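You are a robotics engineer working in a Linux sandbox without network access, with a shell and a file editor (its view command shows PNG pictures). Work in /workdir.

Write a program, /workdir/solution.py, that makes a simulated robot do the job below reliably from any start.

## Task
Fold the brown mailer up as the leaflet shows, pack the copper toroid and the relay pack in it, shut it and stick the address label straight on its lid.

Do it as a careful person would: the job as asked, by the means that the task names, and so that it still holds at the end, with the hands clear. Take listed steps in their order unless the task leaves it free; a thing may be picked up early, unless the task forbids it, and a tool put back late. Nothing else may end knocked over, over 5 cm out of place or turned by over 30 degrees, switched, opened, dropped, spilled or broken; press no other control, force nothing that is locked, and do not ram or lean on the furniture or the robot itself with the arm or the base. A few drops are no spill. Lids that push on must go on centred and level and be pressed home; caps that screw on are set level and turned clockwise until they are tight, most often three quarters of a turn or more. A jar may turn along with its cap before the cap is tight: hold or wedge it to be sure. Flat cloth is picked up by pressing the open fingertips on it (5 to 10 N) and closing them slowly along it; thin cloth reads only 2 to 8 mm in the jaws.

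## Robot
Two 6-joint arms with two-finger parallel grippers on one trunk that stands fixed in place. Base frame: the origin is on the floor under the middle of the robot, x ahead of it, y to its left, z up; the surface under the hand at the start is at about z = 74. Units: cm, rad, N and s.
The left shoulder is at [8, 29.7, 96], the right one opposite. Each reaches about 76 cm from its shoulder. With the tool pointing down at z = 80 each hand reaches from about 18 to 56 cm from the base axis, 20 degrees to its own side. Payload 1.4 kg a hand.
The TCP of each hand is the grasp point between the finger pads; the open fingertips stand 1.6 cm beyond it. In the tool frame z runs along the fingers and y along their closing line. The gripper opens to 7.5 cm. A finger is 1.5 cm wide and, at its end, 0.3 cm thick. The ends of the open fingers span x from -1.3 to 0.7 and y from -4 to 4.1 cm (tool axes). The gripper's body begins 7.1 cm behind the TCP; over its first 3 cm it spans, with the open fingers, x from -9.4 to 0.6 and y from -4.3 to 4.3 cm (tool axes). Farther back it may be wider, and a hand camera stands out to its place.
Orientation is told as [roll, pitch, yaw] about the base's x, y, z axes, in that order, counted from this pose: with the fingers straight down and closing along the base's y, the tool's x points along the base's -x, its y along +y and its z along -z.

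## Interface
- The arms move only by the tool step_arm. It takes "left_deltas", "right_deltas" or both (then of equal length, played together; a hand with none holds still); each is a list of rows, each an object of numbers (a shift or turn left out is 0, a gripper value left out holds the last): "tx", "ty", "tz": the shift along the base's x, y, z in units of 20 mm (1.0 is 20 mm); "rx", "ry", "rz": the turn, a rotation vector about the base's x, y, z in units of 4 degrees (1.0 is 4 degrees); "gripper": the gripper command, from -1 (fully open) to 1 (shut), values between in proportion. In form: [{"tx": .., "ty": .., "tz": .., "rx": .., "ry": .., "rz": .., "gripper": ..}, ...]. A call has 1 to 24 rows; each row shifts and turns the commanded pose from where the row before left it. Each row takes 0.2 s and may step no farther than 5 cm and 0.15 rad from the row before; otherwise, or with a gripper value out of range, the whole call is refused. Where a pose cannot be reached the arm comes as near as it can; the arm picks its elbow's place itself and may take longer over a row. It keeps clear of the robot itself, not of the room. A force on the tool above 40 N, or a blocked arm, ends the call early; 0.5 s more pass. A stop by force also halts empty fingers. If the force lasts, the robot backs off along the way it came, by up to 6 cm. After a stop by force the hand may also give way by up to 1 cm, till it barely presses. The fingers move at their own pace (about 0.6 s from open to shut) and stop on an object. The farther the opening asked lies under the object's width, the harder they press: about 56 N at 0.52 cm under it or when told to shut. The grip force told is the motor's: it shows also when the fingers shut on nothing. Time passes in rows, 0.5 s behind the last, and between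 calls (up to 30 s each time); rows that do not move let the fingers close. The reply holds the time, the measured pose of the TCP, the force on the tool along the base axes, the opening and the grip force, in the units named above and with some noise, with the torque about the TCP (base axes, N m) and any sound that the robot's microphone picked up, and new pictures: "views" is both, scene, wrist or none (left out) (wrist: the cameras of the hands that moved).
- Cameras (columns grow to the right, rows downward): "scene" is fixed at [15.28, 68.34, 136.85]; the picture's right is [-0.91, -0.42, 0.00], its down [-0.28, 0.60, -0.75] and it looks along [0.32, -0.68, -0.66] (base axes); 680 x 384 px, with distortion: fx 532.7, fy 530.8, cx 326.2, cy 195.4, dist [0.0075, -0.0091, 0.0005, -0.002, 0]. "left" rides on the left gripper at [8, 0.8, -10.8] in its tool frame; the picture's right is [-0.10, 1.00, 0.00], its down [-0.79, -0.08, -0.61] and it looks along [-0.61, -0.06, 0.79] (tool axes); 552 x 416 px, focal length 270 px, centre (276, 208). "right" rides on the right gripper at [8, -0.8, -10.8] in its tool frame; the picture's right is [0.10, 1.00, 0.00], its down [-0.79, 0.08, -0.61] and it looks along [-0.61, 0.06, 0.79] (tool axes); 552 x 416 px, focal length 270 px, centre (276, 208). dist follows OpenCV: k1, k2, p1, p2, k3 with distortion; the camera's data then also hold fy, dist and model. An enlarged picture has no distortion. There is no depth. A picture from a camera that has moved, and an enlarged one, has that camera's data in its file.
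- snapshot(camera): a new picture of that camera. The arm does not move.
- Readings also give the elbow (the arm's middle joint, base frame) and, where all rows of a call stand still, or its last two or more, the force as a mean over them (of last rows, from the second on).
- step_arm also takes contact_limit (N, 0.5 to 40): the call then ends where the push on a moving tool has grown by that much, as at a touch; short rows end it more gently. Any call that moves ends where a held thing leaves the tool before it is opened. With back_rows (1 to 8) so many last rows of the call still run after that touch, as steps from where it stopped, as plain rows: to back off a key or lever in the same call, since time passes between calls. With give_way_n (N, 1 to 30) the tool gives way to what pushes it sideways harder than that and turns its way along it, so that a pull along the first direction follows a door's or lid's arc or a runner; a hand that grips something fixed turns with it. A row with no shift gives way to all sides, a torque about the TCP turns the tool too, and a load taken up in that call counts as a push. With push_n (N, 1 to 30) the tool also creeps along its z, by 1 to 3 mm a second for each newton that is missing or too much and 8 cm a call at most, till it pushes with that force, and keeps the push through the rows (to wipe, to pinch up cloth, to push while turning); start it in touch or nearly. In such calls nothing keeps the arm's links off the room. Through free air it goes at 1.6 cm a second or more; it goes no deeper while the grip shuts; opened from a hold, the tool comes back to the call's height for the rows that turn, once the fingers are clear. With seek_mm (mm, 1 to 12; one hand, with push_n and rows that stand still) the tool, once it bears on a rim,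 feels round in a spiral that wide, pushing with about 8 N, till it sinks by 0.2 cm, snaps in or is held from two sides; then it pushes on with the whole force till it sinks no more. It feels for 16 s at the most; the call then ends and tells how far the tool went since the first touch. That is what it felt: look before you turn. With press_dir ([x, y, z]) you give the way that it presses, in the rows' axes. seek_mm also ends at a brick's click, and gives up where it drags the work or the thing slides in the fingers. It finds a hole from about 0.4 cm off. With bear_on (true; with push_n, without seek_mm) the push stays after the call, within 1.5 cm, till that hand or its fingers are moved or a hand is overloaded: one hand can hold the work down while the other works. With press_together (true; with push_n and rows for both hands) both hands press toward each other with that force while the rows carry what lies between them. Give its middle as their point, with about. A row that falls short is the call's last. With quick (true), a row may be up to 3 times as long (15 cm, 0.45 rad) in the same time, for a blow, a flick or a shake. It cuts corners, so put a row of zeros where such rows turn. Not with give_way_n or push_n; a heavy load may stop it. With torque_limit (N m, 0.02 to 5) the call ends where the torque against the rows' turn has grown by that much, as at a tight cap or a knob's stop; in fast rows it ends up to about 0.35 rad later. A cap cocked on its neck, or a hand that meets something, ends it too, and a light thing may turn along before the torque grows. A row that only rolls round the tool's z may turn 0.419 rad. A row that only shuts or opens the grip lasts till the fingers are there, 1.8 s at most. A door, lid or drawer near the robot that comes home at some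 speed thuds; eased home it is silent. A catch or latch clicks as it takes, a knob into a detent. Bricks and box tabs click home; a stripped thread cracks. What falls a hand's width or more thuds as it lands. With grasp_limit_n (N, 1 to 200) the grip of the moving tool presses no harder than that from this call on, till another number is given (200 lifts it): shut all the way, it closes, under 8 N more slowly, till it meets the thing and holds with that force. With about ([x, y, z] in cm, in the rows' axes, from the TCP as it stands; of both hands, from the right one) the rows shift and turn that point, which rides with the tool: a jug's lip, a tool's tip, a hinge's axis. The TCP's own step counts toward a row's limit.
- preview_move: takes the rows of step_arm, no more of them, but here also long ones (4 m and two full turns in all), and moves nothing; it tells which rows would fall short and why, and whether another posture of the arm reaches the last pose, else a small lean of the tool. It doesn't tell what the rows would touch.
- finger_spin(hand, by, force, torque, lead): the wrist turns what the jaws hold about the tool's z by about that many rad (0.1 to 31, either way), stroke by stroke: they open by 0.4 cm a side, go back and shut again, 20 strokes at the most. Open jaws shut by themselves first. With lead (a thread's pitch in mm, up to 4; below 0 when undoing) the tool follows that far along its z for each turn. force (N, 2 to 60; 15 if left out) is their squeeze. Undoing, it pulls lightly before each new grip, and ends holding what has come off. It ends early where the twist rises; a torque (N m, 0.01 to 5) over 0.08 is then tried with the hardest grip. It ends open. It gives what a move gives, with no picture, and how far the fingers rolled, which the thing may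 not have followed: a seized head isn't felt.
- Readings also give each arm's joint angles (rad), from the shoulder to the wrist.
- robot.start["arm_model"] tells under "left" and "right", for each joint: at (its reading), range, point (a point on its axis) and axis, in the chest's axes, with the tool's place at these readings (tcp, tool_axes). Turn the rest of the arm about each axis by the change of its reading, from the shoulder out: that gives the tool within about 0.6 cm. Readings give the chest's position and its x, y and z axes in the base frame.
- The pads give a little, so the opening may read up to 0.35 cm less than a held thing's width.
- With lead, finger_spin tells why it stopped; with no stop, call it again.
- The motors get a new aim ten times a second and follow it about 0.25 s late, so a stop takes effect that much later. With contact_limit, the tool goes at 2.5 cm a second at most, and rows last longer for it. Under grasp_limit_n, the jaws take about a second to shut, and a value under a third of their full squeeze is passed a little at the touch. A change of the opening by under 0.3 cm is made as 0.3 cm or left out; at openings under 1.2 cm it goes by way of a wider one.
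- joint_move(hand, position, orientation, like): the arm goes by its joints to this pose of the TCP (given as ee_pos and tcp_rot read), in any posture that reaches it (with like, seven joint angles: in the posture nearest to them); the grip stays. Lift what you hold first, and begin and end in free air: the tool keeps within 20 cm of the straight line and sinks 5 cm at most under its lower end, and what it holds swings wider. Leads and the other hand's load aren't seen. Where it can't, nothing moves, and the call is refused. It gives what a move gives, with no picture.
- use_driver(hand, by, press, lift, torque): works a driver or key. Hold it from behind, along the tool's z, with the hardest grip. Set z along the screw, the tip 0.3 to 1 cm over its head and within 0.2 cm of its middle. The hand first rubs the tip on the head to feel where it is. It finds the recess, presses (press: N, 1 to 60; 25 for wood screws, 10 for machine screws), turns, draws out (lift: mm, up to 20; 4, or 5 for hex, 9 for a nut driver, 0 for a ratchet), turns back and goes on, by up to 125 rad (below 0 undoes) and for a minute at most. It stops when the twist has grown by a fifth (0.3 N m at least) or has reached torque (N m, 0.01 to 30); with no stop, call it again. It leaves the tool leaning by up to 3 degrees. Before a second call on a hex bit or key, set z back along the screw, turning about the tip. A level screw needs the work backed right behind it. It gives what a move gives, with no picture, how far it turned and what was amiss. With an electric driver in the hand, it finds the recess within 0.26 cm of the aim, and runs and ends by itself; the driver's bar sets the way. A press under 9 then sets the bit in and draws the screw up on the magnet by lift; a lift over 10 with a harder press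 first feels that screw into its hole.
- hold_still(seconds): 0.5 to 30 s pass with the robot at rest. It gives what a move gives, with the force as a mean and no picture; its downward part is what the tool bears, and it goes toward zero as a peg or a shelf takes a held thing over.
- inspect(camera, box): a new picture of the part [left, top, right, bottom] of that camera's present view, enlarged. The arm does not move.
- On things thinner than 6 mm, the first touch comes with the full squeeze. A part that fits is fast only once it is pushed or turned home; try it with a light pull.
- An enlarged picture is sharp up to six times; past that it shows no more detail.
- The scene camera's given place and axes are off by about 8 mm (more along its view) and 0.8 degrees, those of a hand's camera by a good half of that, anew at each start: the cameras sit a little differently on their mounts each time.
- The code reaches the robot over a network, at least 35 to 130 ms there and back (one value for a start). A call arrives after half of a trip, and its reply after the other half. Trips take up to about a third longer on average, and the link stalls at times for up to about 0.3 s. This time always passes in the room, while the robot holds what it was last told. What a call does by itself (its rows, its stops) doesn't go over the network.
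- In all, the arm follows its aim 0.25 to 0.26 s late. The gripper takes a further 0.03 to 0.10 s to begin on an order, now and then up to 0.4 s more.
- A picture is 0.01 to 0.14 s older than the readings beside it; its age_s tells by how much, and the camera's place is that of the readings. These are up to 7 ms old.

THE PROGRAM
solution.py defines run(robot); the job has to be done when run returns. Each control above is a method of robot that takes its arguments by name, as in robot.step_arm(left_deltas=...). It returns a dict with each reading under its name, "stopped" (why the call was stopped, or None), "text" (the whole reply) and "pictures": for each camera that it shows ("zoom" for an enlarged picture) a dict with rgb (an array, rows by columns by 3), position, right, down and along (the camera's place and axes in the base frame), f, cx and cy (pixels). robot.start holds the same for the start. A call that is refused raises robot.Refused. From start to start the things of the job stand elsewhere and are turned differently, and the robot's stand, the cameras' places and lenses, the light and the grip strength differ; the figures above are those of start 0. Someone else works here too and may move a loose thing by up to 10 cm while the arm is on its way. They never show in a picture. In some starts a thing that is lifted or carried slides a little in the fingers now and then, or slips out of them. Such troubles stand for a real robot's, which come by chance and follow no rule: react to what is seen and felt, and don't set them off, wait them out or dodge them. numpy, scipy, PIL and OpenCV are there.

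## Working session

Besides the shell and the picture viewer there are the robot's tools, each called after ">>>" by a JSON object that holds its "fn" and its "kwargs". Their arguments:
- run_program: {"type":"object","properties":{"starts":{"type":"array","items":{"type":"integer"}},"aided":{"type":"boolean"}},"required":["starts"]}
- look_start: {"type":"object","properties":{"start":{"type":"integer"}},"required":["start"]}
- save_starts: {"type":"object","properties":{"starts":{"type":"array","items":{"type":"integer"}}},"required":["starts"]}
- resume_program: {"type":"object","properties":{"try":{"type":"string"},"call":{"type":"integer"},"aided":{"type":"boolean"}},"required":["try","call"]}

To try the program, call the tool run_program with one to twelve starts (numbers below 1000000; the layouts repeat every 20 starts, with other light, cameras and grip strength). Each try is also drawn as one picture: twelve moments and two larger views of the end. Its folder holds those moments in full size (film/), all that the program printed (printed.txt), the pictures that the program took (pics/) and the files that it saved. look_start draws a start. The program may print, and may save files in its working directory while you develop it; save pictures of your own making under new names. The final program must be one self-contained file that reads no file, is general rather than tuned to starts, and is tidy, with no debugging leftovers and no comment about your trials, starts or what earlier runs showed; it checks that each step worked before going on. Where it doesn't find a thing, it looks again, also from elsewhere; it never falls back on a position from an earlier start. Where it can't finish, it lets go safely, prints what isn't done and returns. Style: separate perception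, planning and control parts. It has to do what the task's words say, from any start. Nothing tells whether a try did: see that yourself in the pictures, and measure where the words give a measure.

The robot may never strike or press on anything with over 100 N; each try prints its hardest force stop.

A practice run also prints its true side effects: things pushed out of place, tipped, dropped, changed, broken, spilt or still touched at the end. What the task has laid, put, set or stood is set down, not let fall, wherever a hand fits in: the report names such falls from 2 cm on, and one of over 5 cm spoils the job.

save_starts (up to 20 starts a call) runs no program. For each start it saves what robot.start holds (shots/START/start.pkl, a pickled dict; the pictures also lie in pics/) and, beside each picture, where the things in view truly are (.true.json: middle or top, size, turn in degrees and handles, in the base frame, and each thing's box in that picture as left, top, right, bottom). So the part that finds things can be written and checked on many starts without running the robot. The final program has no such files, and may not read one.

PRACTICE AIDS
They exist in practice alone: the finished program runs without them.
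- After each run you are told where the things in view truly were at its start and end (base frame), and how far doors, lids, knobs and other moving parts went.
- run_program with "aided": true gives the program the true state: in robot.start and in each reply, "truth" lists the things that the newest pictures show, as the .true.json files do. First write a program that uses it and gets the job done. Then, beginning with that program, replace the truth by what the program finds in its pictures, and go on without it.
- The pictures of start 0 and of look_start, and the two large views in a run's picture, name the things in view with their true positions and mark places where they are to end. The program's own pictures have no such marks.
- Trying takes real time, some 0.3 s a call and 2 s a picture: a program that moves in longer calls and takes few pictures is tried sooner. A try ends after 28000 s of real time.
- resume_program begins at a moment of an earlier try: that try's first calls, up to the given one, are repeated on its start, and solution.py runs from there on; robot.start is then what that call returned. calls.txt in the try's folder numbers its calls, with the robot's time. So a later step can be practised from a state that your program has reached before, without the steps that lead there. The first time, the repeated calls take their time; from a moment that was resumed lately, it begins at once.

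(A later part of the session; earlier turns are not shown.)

```bash
cd /workdir && cat src/45_watching.py src/38_things.py
```

```text
# ---------------------------------------------------------------- control: looking

ITEMS = (RELAY, TOROID)


class Watcher:
    """Takes the cameras to where they are needed, and keeps track of where things are."""

    def __init__(self, rig):
        self.rig, self.belief, self.room, self.arms = rig, rig.belief, rig.room, rig.arms
        self.scene = Picture(rig.robot.start["pictures"]["scene"], "scene")
        self.places, self.label, self.locked = {}, None, set()

    @property
    def table(self):
        return self.room.things["table"]

    def note_item(self, item, frame):
        self.places[item], self.room.things[item.name] = frame, item.block(frame)

    def forget_item(self, item):
        self.places.pop(item, None)
        self.room.things.pop(item.name, None)

    def note_label(self, frame):
        self.label, self.room.things["feeder"] = frame, feeder_block(frame)

    def pictures(self, *hands):
        for hand in hands:
            self.belief.hand_moved(hand)
        return [self.rig.picture(hand) for hand in hands]

    def close_up(self, source, points):
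        """An enlarged picture of the part of a camera's view that holds these points, or None if they are outside it."""
        view = self.scene if source == "scene" else self.rig.wrap_picture(self.rig.robot.start["pictures"][source], source)
        self.belief.place_camera(view)
        pixels = view.project(points)
        half = view.size / 2 * np.clip((np.ptp(pixels, axis=0) / view.size).max(), 0.17, 1)
        middle = (pixels.min(0) + pixels.max(0)) / 2
        if np.any(np.abs(middle - view.size / 2) > view.size / 2):
            return None
        middle = np.clip(middle, half, view.size - half)
        return self.rig.picture(source, np.r_[middle - half, middle + half])

    def tour(self, shift):
        """Pictures of the whole table from both hands."""
        pictures = []
        for poses in survey_poses(shift):
            self.rig.travel(dict.fromkeys(HANDS, 0), **poses)
            pictures += self.pictures(*HANDS)
        return pictures

    def on_table(self, point):
        return self.table.edge < point[0] < 80 and abs(point[1]) < 55

    def find_mounts(self):
        """Learns where each camera sits on its hand from the fingertips, as two close-ups with different grounds show them."""
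        seen = {hand: [] for hand in HANDS}
        for poses in itertools.chain(survey_poses(4), survey_poses(0), [{hand: rest_pose(hand) for hand in HANDS}]):
            self.rig.travel(dict.fromkeys(seen, OPEN), **poses)
            for hand in list(seen):
                arm = self.arms[hand]
                mount = find_fingertips(self.rig.picture(hand, [156, 115, 396, 245]), arm.mount) if arm.opening > OPEN - 0.1 else None
                if mount is not None and any(gap(mount, other)[0] < 0.12 for other in seen[hand]):
                    arm.mount = mount
                    del seen[hand]
                elif mount is not None:
                    seen[hand].append(mount)
            if not seen:
                break

    def survey(self):
        """Finds the flat blank, the table's bounds, the items and the label."""
        for shift in (0, 4, 2, 6):
            self.belief.forget()
            self.room.things.clear()
            seen = self.tour(shift)
            pictures = [self.rig.picture("scene")] + seen
            if not fit_blank(self.belief, pictures):
                continue
            self.room.things["table"] = Table(seen, self.belief.box)
            label, frames = find_label(seen, self.table.edge), [item.find(pictures, self.on_table) for item in ITEMS]
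            if any(frame is None for frame in frames + [label]) or out_of_place(self.belief, seen, self.table):
                continue
            self.note_label(label)
            for item, frame in zip(ITEMS, frames):
                self.note_item(item, frame)
            self.table.clear(np.min([thing.distance(TABLE_GRID) for thing in self.room.without("table").things.values()], 0) < 3)
            return
        raise Trouble("the things of the job were not all found")

    def calibrate(self):
        """Learns the arms' errors from varied views of the flat blank."""
        middle = np.clip(self.belief.box[:3, 3], [34, -8, TABLE_Z], [42, 8, TABLE_Z])
        for hand in HANDS:
            for tool in calibration_poses(self.room, hand, middle):
                self.visit(hand, tool)
                self.look(hand)

    def look(self, *hands, hinges=()):
        """Refines the mailer's pose from where these hands are; the named hinges may stand at any angle."""
        pictures, before = self.pictures(*hands), self.belief.copy()
        reassess(self.belief, pictures, hinges, self.table)
        if out_of_place(self.belief, pictures, self.table):
            self.belief.take_over(before)
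            raise Trouble("the mailer is not where it was")

    def overview(self):
        """Pictures of the whole mailer: from both hands, and from the scene camera if it has it in view."""
        self.rig.travel(dict.fromkeys(HANDS, 0), **vantages(self.room, self.belief.box, self.belief.angles))
        points = apply(self.belief.box, mailer_points(self.belief.angles))
        scene = self.close_up("scene", np.vstack([points + 5 * way for way in (X, -X, Y, -Y, Z)]))
        return self.pictures(*HANDS) + ([] if scene is None else [scene])

    def observe(self, hinges=()):
        """Measures the mailer anew, when these of its hinges may have come to any angle."""
        free = [name for name in HINGES if name not in self.locked]
        self.belief.loosen([self.belief.hinge(name) for name in free], rad(1.5))
        self.belief.nudged(0.15, 0.7)
        pictures, before = self.overview(), self.belief.copy()
        reassess(self.belief, pictures, [name for name in free if name in hinges], self.table)
        flat = all(angle < rad(30) for angle in before.angles.values())
        for search in ([], free, free):
            if not out_of_place(self.belief, pictures[:2], self.table):
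                break
            self.belief.take_over(before)
            self.belief.nudged(1, 4)
            if flat and search and (frame := find_blank(pictures := self.tour(0))) is not None:
                self.belief.put(frame, 2, 6)
            relocate(self.belief, pictures[:2])
            pictures = self.overview()
            reassess(self.belief, pictures, [name for name in free if name in hinges or name in search], self.table)
        if out_of_place(self.belief, pictures[:2], self.table):
            raise Trouble("the mailer was not found again")
        for item, place in list(self.places.items()):
            frame = item.find(pictures, lambda point: np.linalg.norm(point - place[:3, 3]) < 13)
            if frame is not None and gap(frame, place)[0] > 2:
                self.note_item(item, frame)

    def sight_item(self, item, hand):
        """Whether a hand's camera shows an item near its noted place; notes the new one."""
        place = self.places[item][:3, 3]
        frame = item.find(self.pictures(hand), lambda point: np.linalg.norm(point - place) < 13)
        if frame is not None:
            self.note_item(item, frame)
        return frame is not None

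    def search_item(self, item):
        """Looks all over the table for an item."""
        self.forget_item(item)
        for shift in (0, 4):
            frame = item.find(self.tour(shift) + [self.rig.picture("scene")], self.on_table)
            if frame is not None:
                return self.note_item(item, frame)
        raise Trouble(f"the {item.name} was not found")

    def vantage(self, hand, frame, bearings, elevations, distances):
        """A pose from which a hand sees a frame's origin; the bearings count from its x."""
        card = apply(self.belief.box, mailer_points(self.belief.angles))
        return vantage(self.room, hand, frame[:3, 3], yaw_of(frame) + rad(np.array(bearings)), elevations, distances, card)

    def visit(self, hand, tool):
        self.rig.travel({hand: 0}, **{hand: tool, OTHER[hand]: rest_pose(OTHER[hand])})

    def over_lid(self, hand):
        return self.vantage(hand, self.belief.box @ LABEL_PLACE, 90 - SIDES[hand] * vec(90, 105, 75, 120, 140), (50, 42, 58), (26, 30))

    def visit_any(self, vantage):
        """Takes the hand that has the more room for it to its vantage; returns that hand."""
        tools = {hand: vantage(hand) for hand in HANDS}
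        hand = max(HANDS, key=lambda hand: min(1.4, self.room.leeway(hand, self.room.postures(hand, tools[hand], OPEN))))
        self.visit(hand, tools[hand])
        return hand

    def contents(self):
        """The items that are seen to lie in the open mailer."""
        hand = self.visit_any(lambda hand: self.vantage(hand, self.belief.box, SIDES[hand] * vec(20, 0, 40, 60, 90) - 90, (72, 66, 60), (30, 27)))
        picture, = self.pictures(hand)
        return [item for item in ITEMS if item.lies_in(picture, self.belief.box)]

    def label_on_lid(self):
        """The label's pose on the lid, or None if it is not seen there."""
        hand = self.visit_any(self.over_lid)
        self.look(hand)
        return self.sight_label(hand, self.belief.box @ LABEL_PLACE)

    def sight_label(self, hand, frame, freedom=None, least=0.6):
        """The label's pose as a hand's camera shows it near a frame, or None if less than a share of its outline is seen."""
        picture = self.close_up(hand, apply(frame, 2 * LABEL_HALF * np.array([X, -X, Y, -Y])))
        found, share = (None, 0) if picture is None else fit_label(picture, frame, freedom)
        return found if share > least else None

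    def find_label_again(self):
        """Measures the label on its feeder from nearby; if it is not there, looks all over the table."""
        for shift in (None, 0, 4):
            label = self.label if shift is None else find_label(self.tour(shift), self.table.edge)
            if label is not None:
                self.note_label(label)
                self.visit("right", self.vantage("right", label, (-90, -65, -115, -40, -140, 0, 180), (55, 65, 45), (25, 29)))
                label = self.sight_label("right", label)
                if label is not None:
                    return self.note_label(label)
        raise Trouble("the label was not found")
# ---------------------------------------------------------------- planning: moving the items and the label

FINGERTIP = vec(0, 0, TIP)


def glide(room, hand, start, end):
    """Tool poses up to the last of two, with the fingertips on a straight line and the wrist turning within its range."""
    (first, last), tips = room.postures(hand, [start, end]).q, [apply(tool, FINGERTIP) for tool in (start, end)]
    count = math.ceil(max(np.linalg.norm(tips[1] - tips[0]) / 1.8, np.abs(last - first).max() / 0.08, 1))
    return [placed(room.kinematics[hand].chain(first + share * (last - first))[0][:3, :3], tips[0] + share * (tips[1] - tips[0]),
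                   FINGERTIP) for share in np.arange(1, count) / count] + [end]


class Transfer:
    """Takes an item by its sides and sets it down elsewhere. In its frames x points to the camera's side."""

    LOW, HIGH = 2.6, 7.8  # heights at which it passes over the other item, and over the mailer's walls
    PLAY = 0.6  # by which the fingers open to let go
    opening = OPEN

    def __init__(self, hand, item, frame, turn, lean):
        self.hand, self.item, self.turn = hand, item, level(0, 0, rad(turn), 0)
        self.width = 2 * item.half[int(turn % 180 == 0)]
        axes = aimed(Z + X * math.tan(rad(lean)), X)
        centred = placed(axes, np.zeros(3), (-0.15, 0, TIP - 0.6))
        self.grip = raised(centred, 0.2 - apply(centred, tip_corner(axes, -Z))[2])
        self.aim(frame)

    def aim(self, frame):
        self.taking = frame @ self.turn @ self.grip
        self.approach = self.taking @ pose(-7.5 * Z)

    def taken(self, tool):
        """Allows for where along the item the fingers have really shut."""
        along = self.grip[:3, :3] @ inv(self.taking)[:3, :3] @ (tool - self.taking)[:3, 3] * X
        self.grip = pose(along) @ self.grip

    def can_take(self, room, card):
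        return room.allows(self.hand, [Step(tool, OPEN) for tool in (self.approach, blend(self.approach, self.taking, 0.5), self.taking)], card)

    def above(self, height):
        return self.target @ pose(height * Z) @ self.grip

    def can_bring(self, room, card, target, stations=()):
        """Whether it can be set down in a frame, by way of some stations, at the last of which it is raised; plans the way."""
        self.target, self.height = target, self.HIGH if stations else self.LOW
        stroke = [Step(self.above(0) @ pose(-Z * back), self.width + self.PLAY) for back in (0, self.height + 1)]
        if not room.allows(self.hand, stroke, card):
            return False
        over = [pose(station - target[:3, 3]) @ self.above(0) for station in stations]
        corners = [raised(tool, self.LOW) for tool in [self.taking] + over] + [raised(tool, self.height) for tool in over[-1:]]
        corners.append(self.above(self.height))
        self.way = corners[:1] + [tool for a, b in zip(corners, corners[1:]) for tool in glide(room, self.hand, a, b)]
        hull = np.vstack([apply(tool @ inv(self.turn @ self.grip), self.item.hull) for tool in self.way])
        if min(thing.distance(hull).min() for thing in room.things.values()) < 0.4:
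            return False
        centres, radii = (postures := room.postures(self.hand, self.way, self.width)).centres, postures.radii
        if len(card) and min(cKDTree(card).query(hull)[0].min() + 0.7, (cKDTree(card).query(centres)[0] - radii).min()) < 1.6:
            return False
        return room.allows(self.hand, [Step(tool, self.width) for tool in self.way + [self.above(self.height / 2)]], card)

    @property
    def result(self):
        """The item's pose afterwards."""
        frame = self.target @ inv(self.turn)
        return level(*frame[:2, 3], 0 if self.item.round else yaw_of(frame))


class Drag:
    """Draws an item over the table under the shut fingertips, which trail the wrist."""

    PRESS, opening = 8.0, 0.0

    def __init__(self, hand, item, frame, shift, lean, turn):
        self.hand, self.item, self.shift = hand, item, shift
        self.axes = aimed(Z + unit(shift) * math.tan(rad(lean)), rot(Z * rad(turn)) @ unit(shift))
        self.aim(frame)

    def aim(self, frame):
        press = Press(self.axes, frame[:3, 3] + unit(self.shift) + 2 * self.item.half * Z, self.PRESS)
        self.taking, self.approach = press.tool, raised(press.tool @ pose(-4 * Z), 3)
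        self.stroke = press.taking() + [Step(pose(share * self.shift) @ press.tool, force=press.force + 0.3 * self.PRESS * unit(self.shift))
                                        for share in np.linspace(0, 1, 14)]
        self.stroke += [step.within(pose(self.shift)) for step in press.leaving()]
        self.result = pose(self.shift) @ frame


def plan_drag(room, item, frame, card):
    """A drag of an item that lies too near the robot or too far from it into easy reach, or None."""
    room, card_points = room.without(item.name), cKDTree(card)
    easy = lambda point, more: point[0] > 28 + more and min(math.dist(point[:2], arm.points[0][:2]) for arm in room.kinematics.values()) < 56 - more
    spare = lambda hull: min([card_points.query(hull)[0].min() - 0.5] + [thing.distance(hull).min() for thing in room.things.values()])
    if easy(frame[:3, 3], 0):
        return None
    hull = apply(frame, item.hull)
    for length, bearing in itertools.product((7, 10, 13, 16, 20, 24), range(0, 360, 15)):
        shift = length * heading(rad(bearing))
        if easy(frame[:3, 3] + shift, 2) and min(spare(hull + share * shift) - share for share in np.linspace(0, 1, 9)) > min(spare(hull), 0.5) - 0.2:
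            for hand, lean, turn in itertools.product(HANDS, (12, 30, 42, 52, 60), (0, 90, -90, 180)):
                drag = Drag(hand, item, frame, shift, lean, turn)
                if room.allows(hand, [Step(drag.approach)] + drag.stroke[::2], card):
                    return drag
    return None


def takings(room, item, frame, card, leans, turns=()):
    """The ways to take an item that there is room for, the preferred ones first."""
    for hand in HANDS:
        toward = room.kinematics[hand].points[0] - frame[:3, 3]
        facing = lambda turn: abs(wrap(yaw_of(frame) + rad(turn) - math.atan2(toward[1], toward[0])))
        for group in ([range(0, 360, 30)] if item.round else [(0, 180), turns]):
            for lean in leans:
                ways = (Transfer(hand, item, frame, turn, lean) for turn in sorted(group, key=facing)[:5])
                yield from (way for way in ways if way.can_take(room, card))


PACKED_AT = {RELAY: -2.8, TOROID: 3.8}


def plan_packing(room, item, frame, box, angles):
    """A transfer of an item into the open mailer, or None. The hand leans away from the lid; lid and walls may give a little."""
    card = standing_card(box, [{**angles, "front": rad(83), "back": rad(85), "lid": min(angles["lid"], 0) - rad(3)}])
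    room, lean = room.without(item.name), rad(12)
    for way in takings(room, item, frame, card, (14, 24, 33)):
        side = SIDES[way.hand]
        target = box @ pose((PACKED_AT[item], 1.0, CARD + way.width / 2 * math.sin(lean)), rot(X * lean) @ rot(Z * math.pi * (side < 0)))
        for stations in ([(17.5, -1.5)], [(23, 2), (17.5, -1.5)]):
            if way.can_bring(room, card, target, [apply(box, vec(u * side, v, CARD)) for u, v in stations]):
                return way
    return None


def parking_spots(room, near, kept_clear):
    """Free spots on the left of the table that lie apart from some points, the better ones first."""
    spots = np.array([(x, y, TABLE_Z) for x in np.arange(max(room.things["table"].edge + 6, 26), 53, 3) for y in np.arange(24, 47, 2.75)])
    spots = spots[np.min([thing.distance(spots) for thing in room.things.values()], 0) > 6.5]
    apart = cKDTree(kept_clear).query(spots)[0]
    cost = -3 * np.minimum(apart, 12) + 0.1 * np.linalg.norm(spots - near, axis=1) + 0.3 * np.linalg.norm(spots[:, :2] - [36, 36], axis=1)
    return spots[np.argsort(cost)]


def plan_parking(room, item, frame, layout, card):
    """A transfer of an item to a spot that is out of the way and from which it can be packed, or None."""
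    room = room.without(item.name)
    spots = parking_spots(room, frame[:3, 3], layout.covered)[:12]
    for way in itertools.islice(takings(room, item, frame, card, (8, 20, 32, 42, 52), (90, 270)), 12):
        for spot in spots:
            for bearing in (180, 150, 210, 120, 240) if way.width < 5 else (110, 250, 90, 270):
                if way.can_bring(room, card, level(*spot[:2], rad(bearing))) and layout.can_surely_pack(room, item, way.result):
                    return way
    return None


class Layout:
    """The best frame for folding the flat blank, and the points that it covers there and on its way."""

    def __init__(self, room, box):
        room, flat = room.without(RELAY.name, TOROID.name), dict.fromkeys(HINGES, 0.0)
        walled = {**flat, **{name: rad(88) for name in HINGES if name in ("front", "back") or name.endswith("ear")}}
        self.rolled = {**walled, **{name: rad(90) for side in SIDES for name in family(side + " outer")}}
        rolling = lambda frame, side: fitting(room, frame, roll_pushes(side, walled), walled)
        homes = (best_frame(room, BEST_PLACE, walled, lambda frame: test(rolling(frame, side) for side in SIDES)) for test in (all, any))
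        self.home = next((home for home in homes if home is not None), BEST_PLACE)
        first = best_frame(room, self.home, flat, lambda frame: fitting(room, frame, front_wall_raisings(HANDS, flat), flat))
        path = plan_slide(room, box, self.home if first is None else first, flat)
        self.worked, passed = (np.vstack([apply(frame, BLANK[::3]) for frame in frames]) for frames in ([self.home, path[-1]], path))
        self.covered, self.verdicts = np.vstack([self.worked, passed]), {}

    def can_pack(self, room, item, place):
        return plan_packing(room, item, place, self.home, self.rolled) is not None

    def can_surely_pack(self, room, item, place):
        """Whether an item can be packed from a place, also if it comes to lie a little off."""
        key = item.name, *np.round(place[:2].ravel(), 1)
        if key not in self.verdicts:
            misses = [pose(vec(0, 0.8 * way, 0)) @ place @ level(0, 0, rad(turn), 0) for way, turn in ((0, 0), (1, 6), (1, -6), (-1, 0))]
            self.verdicts[key] = all(self.can_pack(room, item, missed) for missed in misses)
        return self.verdicts[key]

    def suits(self, room, item, place):
        """Whether an item lies clear of the work and can be packed from there."""
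        apart = lambda points: np.linalg.norm(points - place[:3, 3], axis=1).min()
        return apart(self.worked) > 8 and apart(self.covered) > 5.5 and self.can_pack(room, item, place)


LABEL_PLACE = pose((1.2, 0.15, HEIGHT + CARD))  # on the shut lid
FLAP = 1.73  # the width of the label's free strip


def flap_bent(angle):
    return turn_about((FLAP - LABEL_HALF[1]) * Y, -angle * X)


class Peel:
    """Pinches the label's free edge, in the middle or at the corner that is farther from the hand's camera, and twists it
    off its backing. Poses are in the label's frame."""

    hand, TEST_LIFT = "right", 1.3

    def __init__(self, camera, slant, pitch, by_corner):
        self.camera, self.pitch, self.along, self.twists = camera, rad(pitch), -2.6 * camera * by_corner, []
        bite = np.interp(pitch, [35, 65], [0.95, 1.3])
        self.flat = placed(rot(Z * rad(slant)) @ aimed(-Y, camera * X), vec(self.along, bite - LABEL_HALF[1], 0), FINGERTIP)
        self.grip, self.opening = self.closing(0), 2 * FLAP * math.sin(self.pitch) + 1.2
        self.astride = self.closing(self.pitch * 0.9)
        self.approach = self.astride @ pose(-3.2 * Z)
        self.viewing = raised(self.astride @ pose(-6.3 * Z), 1.2)
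        self.lifting = [pose((0, -back, up)) @ self.grip for back, up in ((0.2, 2.5), (0.6, 4), (1, 5.5), (1.5, 7))]

    def closing(self, angle):
        """The pose in which the lower finger has the strip's edge, while the strip has still to rise by an angle."""
        return flap_bent(self.pitch) @ pose(FLAP * (1 - math.cos(angle)) * Y) @ self.flat

    def twisted(self, degrees):
        return turn_about(apply(self.grip, FINGERTIP), Y * rad(degrees)) @ self.grip

    def can_take(self, room, label):
        """Whether the hand has room at the feeder; chooses the twists that it has room for."""
        allows = lambda tools, width: room.allows(self.hand, [Step(label @ tool, width) for tool in tools], None)
        if not allows([self.viewing, self.approach, self.astride], self.opening) or not allows([self.grip, self.lifting[-1]], 0):
            return False
        self.twists = [twist for twist in self.camera * vec(17, -17, 23, -23, 28, -28) if allows([self.twisted(twist)], 0)]
        return 17 * self.camera in self.twists if self.along else any(abs(twist) > 20 for twist in self.twists)


def peels(by_corner):
    """The ways to take the label, the preferred ones first; a steep grip frees it only from a corner."""
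    kinds = sorted(itertools.product((25, 35, 45, 55, 65), (0, 22, -22)), key=lambda kind: kind[0] + 0.6 * abs(kind[1]))
    return (Peel(camera, slant, pitch, by_corner or pitch > 40) for pitch, slant in kinds for camera in (1, -1))


class Laying:
    """Sets the far edge of the held label on the lid and lowers the rest; the other hand presses it on while the
    fingers let go. Poses are in the frame of the label's place."""

    def __init__(self, peel, pitch):
        self.hand, self.along, self.pitch, self.hold = peel.hand, peel.along, pitch, None
        self.held_as(peel.flat)

    def held_as(self, flat):
        """Plans for this pose of the tool on the flat label."""
        self.flat = flat
        self.lowering = [turn_about(LABEL_HALF[1] * Y, -slope * X) @ flap_bent(self.pitch - slope) @ flat for slope in np.linspace(self.pitch, 0, 7)]
        self.hovering, last = raised(self.lowering[0], 1.4), self.lowering[-1]
        self.leaving = [pose((0, -back, 0.35 + 0.3 * back)) @ last for back in np.arange(0, 3.4, 0.3)] + [pose((0, -3.8, 3.5)) @ last]

    def fits(self, room, box, angles, play=rad(6)):
        """Whether both hands have room at the lid, also if the label has turned in the fingers; chooses the pose of the
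        one that presses the label on."""
        stroke = [Step(LABEL_PLACE @ level(0, 0, turn, 0) @ tool, 1.0)
                  for tool in (raised(self.hovering, 4), self.lowering[-1], self.leaving[-1]) for turn in (-play, play)]
        if not room.allows(self.hand, [step.within(box) for step in stroke], None):
            return False
        holder = OTHER[self.hand]
        spot = apply(LABEL_PLACE, vec(max(self.along - 2.3, -3.2), 1.2, 0))[:2]
        hold = choose_hold(room, holder, box, lid_presses(holder, box, spot, 13), stroke, [angles])
        self.hold = hold or self.hold
        return hold is not None


def layings(peel):
    return (Laying(peel, max(rad(22), peel.pitch - rad(22)) + rad(more)) for more in (0, 7, 14))
```

```bash
cd /workdir && cat src/22_tracking.py src/40_control.py
```

```text
# ---------------------------------------------------------------- perception: the mailer's edges


class Outline:
    """Points along the edges of the mailer's panels."""

    def __init__(self, spacing=0.4):
        points, outward, panel = [], [], []
        for index, (_, _, _, corners) in enumerate(PANELS.values()):
            for a, b in zip(corners, np.roll(corners, -1, 0)):
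                count = max(1, int(np.linalg.norm(b - a) / spacing))
                points += [a + (b - a) * (i + 0.5) / count for i in range(count)]
                outward += [np.cross(unit(b - a), Z)] * count
                panel += [index] * count
        self.points, self.outward, self.panel = np.array(points), np.array(outward), np.array(panel)
        self.carries = np.array([[name in family(hinge) for hinge in HINGES] for name in PANEL_NAMES])


OUTLINE = Outline()


class Model:
    """The mailer at a pose and a set of hinge angles."""

    def __init__(self, box, angles):
        local, self.box, self.tipped = panel_poses(angles), box, tips_up(angles)
        self.poses = np.array([box @ local[name] for name in PANEL_NAMES])
        own = self.poses[OUTLINE.panel]
        self.points = np.einsum("nij,nj->ni", own[:, :3, :3], OUTLINE.points) + own[:, :3, 3]
        self.outward, self.faces = np.einsum("nij,nj->ni", own[:, :3, :3], OUTLINE.outward), own[:, :3, 2]

    def first_hit(self, eye, rays):
        """For each ray, the depth at which it first meets a panel (inf for none), and that panel's normal."""
        nearest, normals = np.full(len(rays), np.inf), np.zeros_like(rays)
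        for t, (_, _, _, corners) in zip(self.poses, PANELS.values()):
            start, way = (eye - t[:3, 3]) @ t[:3, :3], rays @ t[:3, :3]
            depth = (CARD / 2 - start[2]) / np.where(np.abs(way[:, 2]) < 1e-9, 1e-9, way[:, 2])
            spots = (start + depth[:, None] * way)[:, :2]
            near = np.flatnonzero((depth > 0) & (depth < nearest)
                                  & np.all((spots > corners.min(0)[:2]) & (spots < corners.max(0)[:2]), 1))
            hit = near[inside_polygon(corners, spots[near])] if len(near) else near
            nearest[hit], normals[hit] = depth[hit], t[:3, 2]
        return nearest, normals

    def jacobian(self, belief, chosen, gradients):
        """Rows for residuals with these gradients at some outline points, over the mailer's part of the state."""
        points = self.points[chosen]
        rows = np.zeros((len(points), len(belief.mean)))
        rows[:, belief.part["box"]] = np.c_[gradients, np.cross(points - self.box[:3, 3], gradients)]
        for j, name in enumerate(HINGES):
            _, pivot, axis, _ = PANELS[name]
            t = self.poses[j + 1]
            lever = np.cross(points - apply(t, pivot), gradients) @ (t[:3, :3] @ axis)
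            rows[:, belief.hinge(name)] = lever * (OUTLINE.carries[OUTLINE.panel[chosen], j] - float(self.tipped and name == "back"))
        return rows


class Edges:
    """The outline points that a picture should show as an edge, with their pixels and outward normals there."""

    def __init__(self, picture, model, among=slice(None)):
        self.picture, self.model, eye = picture, model, picture.pose[:3, 3]
        chosen = np.arange(len(model.points))[among]
        depth = apply(inv(picture.pose), model.points[chosen])[:, 2]
        pixels = picture.project(model.points[chosen])
        chosen, depth, pixels = (a[(depth > 3) & np.all((pixels > 3) & (pixels < picture.size - 4), 1)] for a in (chosen, depth, pixels))
        points, outward, faces = model.points[chosen], model.outward[chosen], model.faces[chosen]
        tangents = picture.project(points + 0.05 * np.cross(faces, outward)) - pixels
        normals = tangents[:, ::-1] * [1, -1] / (np.linalg.norm(tangents, axis=1, keepdims=True) + 1e-9)
        normals *= np.sign(np.sum(normals * (picture.project(points + 0.05 * outward) - pixels), 1))[:, None]
        scale = picture.f / depth
        probes = pixels + normals * scale[:, None] * vec(0, 0.1, 0.5)[:, None, None]
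        hits, behind = model.first_hit(eye, picture.rays(probes.reshape(-1, 2)))
        hits, behind = hits.reshape(3, -1), behind.reshape(3, -1, 3)
        skyline = np.isinf(hits[1:]).all(0)
        stands_out = (hits[1] > depth + 1) | (np.abs(np.sum(behind[2] * faces, 1)) < 0.85)
        keep = skyline | ((hits[0] > depth - 0.3) & (hits[2] > depth - 1) & np.isfinite(hits[2]) & stands_out)
        self.chosen, self.pixels, self.normals, self.scale, self.skyline = (a[keep] for a in (chosen, pixels, normals, scale, skyline))

    def across(self, image, offsets, border=0.0):
        """An image's values at these offsets (pixels) along each normal."""
        if not len(self.chosen):
            return np.zeros((0, np.shape(offsets)[-1]))
        return sample(image.astype(np.float32), self.pixels[:, None] + self.normals[:, None] * offsets[..., None], border)

    def strengths(self, reach):
        """Offsets, and at each how clear an edge the picture has there (1 is barely clear), where it is not hidden."""
        picture, offsets = self.picture, np.arange(-reach - 2, reach + 2.1, 0.5)
        warmth, light = self.across(picture.warmth, offsets, np.nan), self.across(np.log(picture.colours.light), offsets, np.nan)
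        hidden = self.across(picture.colours.hidden, offsets, 1.0) > 0
        cooler = np.nan_to_num(warmth[:, :-4] - warmth[:, 4:]) * (warmth[:, 4:] < 0.3) / 0.07
        shaded = np.nan_to_num(np.abs(light[:, :-4] - light[:, 4:])) * (np.minimum(warmth[:, :-4], warmth[:, 4:]) > 0.36) / 0.12
        clear = ~(hidden[:, :-4] | hidden[:, 4:])
        return offsets[2:-2], np.where(self.skyline[:, None], cooler, np.minimum(shaded, 5)) * clear, clear[:, clear.shape[1] // 2]

    def matches(self, reach):
        """For the points with a clear edge within reach: their places in these arrays, and that edge's offset."""
        offsets, strengths, seen = self.strengths(reach)
        rows = np.arange(len(strengths))
        best = np.clip(np.argmax(strengths * np.exp(-0.5 * (offsets / reach) ** 2), 1), 2, len(offsets) - 3)
        near = np.maximum(np.stack([strengths[rows, best + k] for k in range(-2, 3)], 1), 0)
        good = np.flatnonzero((strengths[rows, best] > 1) & seen & (self.skyline | (reach <= 12)))
        return good, (offsets[best] + 0.5 * (near @ np.arange(-2, 3)) / (near.sum(1) + 1e-9))[good]

    def support(self):
        """Evidence for the edges being where they are drawn, less that of the table showing inside them."""
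        offsets, strengths, seen = self.strengths(3)
        found = np.clip(strengths * np.exp(-0.5 * (offsets / 3) ** 2) / 1.5, 0, 1).max(1, initial=0)
        bare = self.across(self.picture.colours.pale, -0.3 * self.scale[:, None])[:, 0] * self.skyline
        beyond = self.across(self.picture.colours.pale, 0.4 * self.scale[:, None])[:, 0]
        return np.sum((found - np.where(self.skyline & (beyond == 0), 0.1, 0.35) - bare) * seen)

    def contradictions(self, table):
        """How many probes beside the silhouette show table for card or card for table, and how many tell either."""
        colours, sides = self.picture.colours, self.scale[:, None] * [-0.6, 1.2]
        pale, brown = self.across(colours.pale, sides) > 0.5, self.across(colours.brown, sides) > 0.5
        outside = np.isinf(self.model.first_hit(self.picture.pose[:3, 3], self.picture.rays(self.pixels + self.normals * sides[:, 1:]))[0])
        inside = np.isfinite(self.model.first_hit(self.picture.pose[:3, 3], self.picture.rays(self.pixels + self.normals * sides[:, :1]))[0])
        ground = self.picture.on_level(self.pixels + self.normals * sides[:, 1:], TABLE_Z)
        telling = (inside & outside & self.skyline & table.shows_bare(ground) & (self.picture.rays(self.pixels)[:, 2] < 0) & (pale | brown).all(1))
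        telling &= pale[:, 1] | (self.across(colours.light, sides)[:, 1] > 0.45)
        return vec(np.sum(telling & (pale[:, 0] | brown[:, 1])), np.sum(telling))


def fit_mailer(belief, pictures, reaches=(20, 12, 8, 5, 3, 3)):
    """Updates the belief from these pictures; returns the number of edge points that agree."""
    prior, precision = belief.mean.copy(), np.linalg.inv(belief.cov)
    for reach in reaches:
        model, rows, misses, trust = Model(belief.box, belief.angles), [], [], []
        for picture in pictures:
            camera, pivot = belief.place_camera(picture)
            edges = Edges(picture, model)
            good, offsets = edges.matches(reach)
            chosen = edges.chosen[good]
            gradients = picture.gradients(model.points[chosen], edges.normals[good])
            rows.append(model.jacobian(belief, chosen, gradients)
                        - np.c_[gradients, np.cross(model.points[chosen] - pivot, gradients)] @ camera)
            misses.append(offsets)
            trust.append(np.where(edges.skyline[good], 1, 0.15) * min(1.0, (14 / np.median(np.r_[edges.scale, 1])) ** 2))
        rows, misses, trust = np.vstack(rows), np.concatenate(misses), np.concatenate(trust)
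        step, sigma = np.zeros_like(prior), max(reach / 4, 0.8)
        for width in (reach / 2, reach / 4, reach / 5, reach / 5):
            weights = trust / (1 + ((misses - rows @ step) / width) ** 2) / sigma ** 2
            information = precision + rows.T @ (rows * weights[:, None])
            step = np.linalg.solve(information, rows.T @ (weights * misses) + precision @ (prior - belief.mean))
        belief.mean = belief.mean + step
    belief.cov = np.linalg.inv(information)
    for picture in pictures:
        belief.place_camera(picture)
    return int(np.sum(np.abs(misses - rows @ step) < 1))


def fit_blank(belief, pictures):
    """Whether these pictures show the flat blank; fits the belief to them, one after the other."""
    frame = find_blank(pictures)
    if frame is not None:
        belief.put(frame, 2.5, 10)
        for picture in pictures:
            for hand in HANDS:
                belief.hand_moved(hand)
            fit_mailer(belief, [picture], (40, 28, 18, 12, 8, 5, 3, 3))
        for picture in pictures:
            belief.place_camera(picture)
    return frame is not None


def search_hinge(belief, pictures, name, table):
    """Sets a hinge's angle to the one that these pictures bear out best, with a slight liking for the expected one."""
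    expected, (_, pivot, axis, _) = belief.angles[name], PANELS[name]
    carried = OUTLINE.carries[OUTLINE.panel, HINGES.index(name)] | (name == "back")
    carried &= np.linalg.norm(np.cross(OUTLINE.points - pivot, axis), axis=1) > 0.4

    def score(angle):
        model = Model(belief.box, {**belief.angles, name: angle})
        return sum(Edges(picture, model, carried).support() for picture in pictures) - 4 * min(1.0, abs(angle - expected) / rad(30))

    def against(angle):
        model = Model(belief.box, {**belief.angles, name: angle})
        return sum(Edges(picture, model).contradictions(table)[0] for picture in pictures)

    angles = rad(np.arange(-6, 116, 2 if len(family(name)) > 2 else 3))
    scores = np.array([score(angle) for angle in angles])
    peaks = sorted(np.flatnonzero(scores == maximum_filter1d(scores, 7)), key=lambda i: -scores[i])[:4]
    belief.expect(name, deg(angles[max(peaks, key=lambda i: scores[i] - 0.4 * against(angles[i]))]), 3)


def reassess(belief, pictures, hinges, table):
    """Fits the mailer to the pictures when these hinges may stand at any angle."""
    trial = belief.copy()
    if hinges:
        fit_mailer(trial, pictures)
    for name in hinges:
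        search_hinge(trial, pictures, name, table)
        belief.expect(name, deg(trial.angles[name]), 3)
    fit_mailer(belief, pictures)


def relocate(belief, pictures, span=13.0):
    """Moves the mailer to where the pictures show card within its silhouette and table around it, if that is elsewhere."""
    box, model = belief.box, Model(belief.box, belief.angles)
    shifts = np.arange(-span, span + 0.1, 1.0)
    frames = np.array([box @ level(x, y, yaw, 0) for yaw in rad(np.arange(-45, 46, 5)) for x in shifts for y in shifts] + [box])
    scores = np.zeros(len(frames))
    for picture in pictures:
        edges = Edges(picture, model)
        evidence = np.float32(picture.colours.brown * 1.0 - picture.colours.pale)
        pixels, normals, scale = (a[edges.skyline][::3] for a in (edges.pixels, edges.normals, edges.scale))
        for beyond in (-0.8, 0.8, 2.0) if len(pixels) else ():
            points = picture.pose[:3, 3] + picture.rays(pixels + normals * beyond * scale[:, None]) * (picture.f / scale)[:, None]
            moved = apply(inv(box), points) @ np.swapaxes(frames[:, :3, :3], 1, 2) + frames[:, None, :3, 3]
            scores += sample(evidence, picture.project(moved)).sum(1) * (1 if beyond < 0 else -0.5)
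    best = frames[np.argmax(scores)]
    if scores[-1] < 0.8 * scores.max():
        belief.put(best, 1.0, 4)


def out_of_place(belief, pictures, table):
    """Whether these pictures contradict the mailer's believed silhouette."""
    model = Model(belief.box, belief.angles)
    against, telling = sum(Edges(picture, model).contradictions(table) for picture in pictures)
    return against > 8 + 0.4 * telling
# ---------------------------------------------------------------- control

JOINT_FRICTION = rad([0.42, 0.45, 0.5, 0.88, 1.0, 0.9])  # how far each joint trails its command without a load
LOAD_FRICTION = vec(0.15, 0.16, 0.165, 0.06, 0.1, 0.1)  # the share of its load that adds to that
SAG = 0.04  # the share of the arm's weight that the motors leave uncarried
JOINT_DELAY = vec(0, 0, 0, 0.9, 0.9, 0.8)  # rows by which the wrist follows later than the arm
WRIST_LEVERS = vec(0, 0, 0, 24, 17, 2)  # cm from the wrist's joints to the fingertips


class Arm:
    """One arm: turns true tool poses into commands, with its errors and friction allowed for."""

    def __init__(self, start, hand, belief):
        self.hand, self.belief = hand, belief
        self.kinematics = Kinematics(start, hand)
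        self.drive, self.trim, self.lead = np.zeros((3, 6))
        self.width, self.lost = OPEN, False
        self.read(start)
        self.command = self.reading
        self.aim = self.q
        self.mount = inv(self.reading) @ Picture(start["pictures"][hand], hand).read

    def read(self, reply):
        self.reading = read_pose(reply, self.hand)
        self.q = self.kinematics.solve(self.reading, self.kinematics.angles(reply))[0]
        self.opening = reply[self.hand + "_grip_width"]

    def forget_command(self):
        self.command, self.aim = self.reading, self.q

    def basis(self, q):
        return error_basis(self.kinematics, q, self.drive)

    def true_pose(self, q):
        return twisted(self.kinematics.chain(q)[0], self.belief.arm_error(self.hand, self.basis(q)))

    @property
    def tool(self):
        return self.true_pose(self.q)

    @property
    def goal(self):
        return self.true_pose(self.aim)

    def shortfalls(self):
        """By how much each joint's error keeps the two fingertips from their aims."""
        tool, points, axes = self.kinematics.chain(self.q)
        tips = apply(tool, [[0, s * self.width / 2, TIP] for s in (-1, 1)])
        return np.hstack([np.cross(axes, tip - points) for tip in tips]) * (self.aim - self.q)[:, None] / math.sqrt(2)

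    @property
    def miss(self):
        return np.linalg.norm(self.shortfalls().sum(0))

    def weight(self, q):
        """By how much the arm's own weight would bend its joints."""
        return -100 * gravity_torques(*self.kinematics.chain(q)) / self.kinematics.STIFFNESS

    def joints_for(self, target, seed):
        """Joint readings at which the tool is truly at the target, and the miss in cm."""
        q = seed
        for _ in range(2):
            error = self.belief.arm_error(self.hand, self.basis(q))
            q, miss = self.kinematics.solve(twisted(target, -error), q)
        return q, miss

    def correct(self):
        """Sets the leads so that the joints that are most to blame take out part of the last move's error."""
        error, shares = self.aim - self.q, self.shortfalls()
        off = shares @ unit(shares.sum(0)) > max(0.04, self.miss / 4)
        onward = np.clip(self.trim + 0.6 * error, -rad(1), rad(1))
        backward = -0.3 * np.sign(error) * (JOINT_FRICTION + LOAD_FRICTION * np.abs(self.weight(self.aim)))
        self.trim = np.where(off, np.where(error * self.drive > 0, onward, backward), self.trim)
        self.drive = np.where(off, np.sign(error), self.drive)

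    def course(self, path):
        """The joint angles from the present aim through a list of steps."""
        angles = [self.aim]
        for step in path:
            q, miss = self.joints_for(step.target, angles[-1])
            if miss > 0.3:
                raise Trouble(f"out of the {self.hand} arm's reach")
            angles.append(q)
        return angles

    def rows(self, path, angles):
        """The commands for a list of steps and their course, and one more in which the wrist comes to rest."""
        moves = np.diff(angles + angles[-1:] * 2, axis=0)
        ahead = JOINT_DELAY * (moves[:-1] + moves[1:]) / 2
        ahead[0] += JOINT_DELAY * moves[0] / 2
        rows = []
        for step, q, extra in zip(path + path[-1:], angles[1:] + angles[-1:], ahead):
            self.width = self.width if step.width is None else step.width
            rows.append(self.row(q, step.force, step.at, extra))
        return rows

    def row(self, q, force=None, at=None, ahead=0.0):
        """The next command on the way to these joint angles, while pushing with a force."""
        lead = np.zeros(6) if force is None else self.kinematics.lead(q, force, at)
        drive = np.clip(self.drive + (q - self.aim + 0.2 * (lead - self.lead)) / rad(0.05), -1, 1)
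        self.trim = np.where(drive * self.drive > 0, self.trim, 0) * np.exp(-np.abs(q - self.aim) / rad(15))
        self.drive, self.aim, self.lead = drive, q, lead
        weight = self.weight(q)
        friction = JOINT_FRICTION + LOAD_FRICTION * np.abs(weight + lead)
        q = q + 0.92 * drive * friction + SAG * weight + self.trim + lead + ahead
        return self.row_toward(self.kinematics.chain(np.clip(q, *(self.kinematics.limits + [0.02, -0.02]).T))[0])

    def row_toward(self, target):
        """The row that takes the command as far toward a pose as one row may."""
        distance, angle = gap(self.command, target)
        target = blend(self.command, target, min(1.0, 4.9 / max(distance, 1e-9), 0.148 / max(angle, 1e-9)))
        shift = (target[:3, 3] - self.command[:3, 3]) / 2
        turn = deg(rotvec(target[:3, :3] @ self.command[:3, :3].T)) / 4
        self.command = target
        row = dict(zip(("tx", "ty", "tz", "rx", "ry", "rz"), map(float, np.r_[shift, turn])))
        row["gripper"] = float(np.clip(1 - 2 * self.width / OPEN, -1, 1))
        return row

    def renewal(self):
        """The rows that give the last command anew, after a stop has dropped it."""
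        last, self.command = self.command, self.reading
        return [self.row_toward(blend(self.reading, last, share)) for share in np.linspace(0.2, 1, 5)]


class Rig:
    """The robot: both arms and the cameras."""

    def __init__(self, robot):
        self.robot, self.belief = robot, Belief()
        self.arms = {hand: Arm(robot.start, hand, self.belief) for hand in HANDS}
        self.room = Room({hand: arm.kinematics for hand, arm in self.arms.items()}, self.belief)
        self.reply, self.clicks = robot.start, 0

    def call(self, control, **arguments):
        try:
            return getattr(self.robot, control)(**arguments)
        except self.robot.Refused as refusal:
            for arm in self.arms.values():
                arm.lost = True
            raise Trouble(f"the robot refused: {refusal}") from refusal

    def send(self, rows, **options):
        """One call; returns the row in which it ended because a held thing had left the fingers, or None.
        Any stop drops the commands of both hands; a hand that was only holding is then given its command again."""
        self.reply = self.call("step_arm", **{hand + "_deltas": r for hand, r in rows.items()}, **options)
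        self.clicks += "click" in str(self.reply.get("heard"))
        stop, short = self.reply["stopped"], "out of reach" in self.reply["text"]
        failed = short or (stop and "left the tool" not in stop)
        for hand, arm in self.arms.items():
            arm.read(self.reply)
            arm.lost |= short and hand in rows
            if stop and (failed or hand in rows):
                arm.forget_command()
        if failed:
            self.room.caution = min(self.room.caution + 0.4 * short, 1.6)
            raise Trouble("a move fell short" if short else "a hand was stopped")
        if not stop:
            return None
        for hand in set(HANDS) - set(rows):
            self.send({hand: self.arms[hand].renewal()})
        row = re.search(r"row (\d+)", stop)
        return int(row[1]) if row else 1

    def play(self, paths, **options):
        """Plays lists of steps, one for each hand, together, and the slower the farther a wrist has to turn."""
        count = max(map(len, paths.values()))
        paths = {hand: [Step(self.arms[hand].goal)] + path + path[-1:] * (count - len(path)) for hand, path in paths.items()}
        turns = [np.diff(self.room.postures(hand, [step.target for step in path]).q, axis=0) for hand, path in paths.items()]
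        parts = np.clip(np.ceil((np.abs(turns) @ WRIST_LEVERS).max(0)), 1, 5).astype(int)
        self.play_rows({hand: [Step(blend(a.target, b.target, (k + 1) / n), b.width, b.force, b.at)
                               for a, b, n in zip(path, path[1:], parts) for k in range(n)] for hand, path in paths.items()}, **options)

    def play_rows(self, paths, **options):
        """Plays lists of steps, a row for each step."""
        first, count = 0, max(map(len, paths.values()))
        while first < count:
            part = range(first, min(first + 23, count))
            steps = {hand: [path[min(i, len(path) - 1)] for i in part] for hand, path in paths.items()}
            courses = {hand: self.arms[hand].course(path) for hand, path in steps.items()}
            stopped = self.send({hand: self.arms[hand].rows(steps[hand], courses[hand]) for hand in paths}, **options)
            first += len(part) if stopped is None else max(1, min(stopped, len(part)) - 1)

    def withdraw(self, paths, **options):
        """Plays steps that take hands away from finished work; a stop on the way is no failure."""
        try:
            self.play(paths, **options)
        except Trouble:
            for hand in paths:
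                self.reset_command(hand)

    def wait(self, seconds):
        self.call("hold_still", seconds=seconds)

    def grip(self, hand, width, limit=200):
        """Moves only the fingers, with a limit to their force, and waits for them."""
        self.arms[hand].width = width
        self.send({hand: [{"gripper": 1 - 2 * width / OPEN}] * 2}, grasp_limit_n=limit)

    def reset_command(self, hand):
        """In free air: has the robot take the hand's present pose for its command."""
        with contextlib.suppress(self.robot.Refused):
            self.reply = self.robot.joint_move(hand=hand, position=self.reply[hand + "_ee_pos"], orientation=self.reply[hand + "_tcp_rot"],
                                               like=self.reply[hand + "_joint angles"])
        self.arms[hand].forget_command()
        self.arms[hand].read(self.reply)
        self.arms[hand].lost = False

    def line(self, start, end, speed=2.5, **step):
        distance, angle = gap(start, end)
        count = max(1, math.ceil(max(distance / speed, angle / min(0.1, speed * 0.06))))
        return [Step(blend(start, end, (i + 1) / count), **step) for i in range(count)]

    def go(self, speed=2.5, width=None, force=None, rest=0, **targets):
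        """Straight moves of one or both hands."""
        self.play({hand: self.line(self.arms[hand].goal, target, speed, width=width, force=force)
                   + [Step(target, width, force)] * rest for hand, target in targets.items()})

    def rise(self, hand, height):
        now = {other: self.room.postures(other, arm.goal).q for other, arm in self.arms.items()}
        stages = sweep(self.room, [now, {**now, hand: lifted(self.room, hand, self.arms[hand].goal, height)}], 3.5, 0.11)
        self.play_rows({hand: [Step(stage[hand]) for stage in stages]})

    def travel(self, widths=None, **targets):
        """Takes one or both hands through free air to these poses; the fingers move on the way."""
        widths = widths or {}
        for hand in targets:
            if self.arms[hand].lost:
                self.reset_command(hand)
        card = apply(self.belief.box, mailer_points(self.belief.angles))
        jaws = {hand: (arm.width, widths.get(hand, arm.width)) for hand, arm in self.arms.items()}
        if any(self.room.postures(hand, tool).margin < 0 for hand, tool in targets.items()):
            raise Trouble("a place is out of reach")
        stages, clear = plan_route(self.room, {hand: arm.goal for hand, arm in self.arms.items()}, targets, jaws, card)
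        self.play_rows({hand: [Step(stage[hand], jaws[hand][int(row >= clear)]) for row, stage in enumerate(stages)]
                        for hand in HANDS if hand in targets or hand in widths})
        for hand, target in targets.items():
            if self.arms[hand].miss > 2:
                self.reset_command(hand)
                self.go(**{hand: target})

    def settle(self, *hands, within=0.12, tries=4):
        """In free air: corrects the hands until their fingertips are where they were sent."""
        for _ in range(tries):
            arms = [self.arms[hand] for hand in hands if self.arms[hand].miss > within]
            if not arms:
                break
            for arm in arms:
                arm.correct()
            self.send({arm.hand: [arm.row(arm.aim) for _ in range(2)] for arm in arms})

    def wrap_picture(self, data, source):
        picture = Picture(data, source)
        joints = [arm.kinematics.chain(arm.q)[1] for hand, arm in self.arms.items() if hand != source]
        picture.sleeves = np.vstack([np.linspace(points[i], points[i + 1], 12) for points in joints for i in (1, 2)])
        if source != "scene":
            arm = self.arms[source]
            picture.tool, picture.basis, picture.mount = arm.reading, arm.basis(arm.q), arm.mount
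            picture.opening = arm.opening
        self.belief.place_camera(picture)
        return picture

    def picture(self, source, box=None):
        if box is None:
            return self.wrap_picture(self.call("snapshot", camera=source)["pictures"][source], source)
        reply = self.call("inspect", camera=source, box=[int(v) for v in box])
        return self.wrap_picture(reply["pictures"]["zoom"], source)
```

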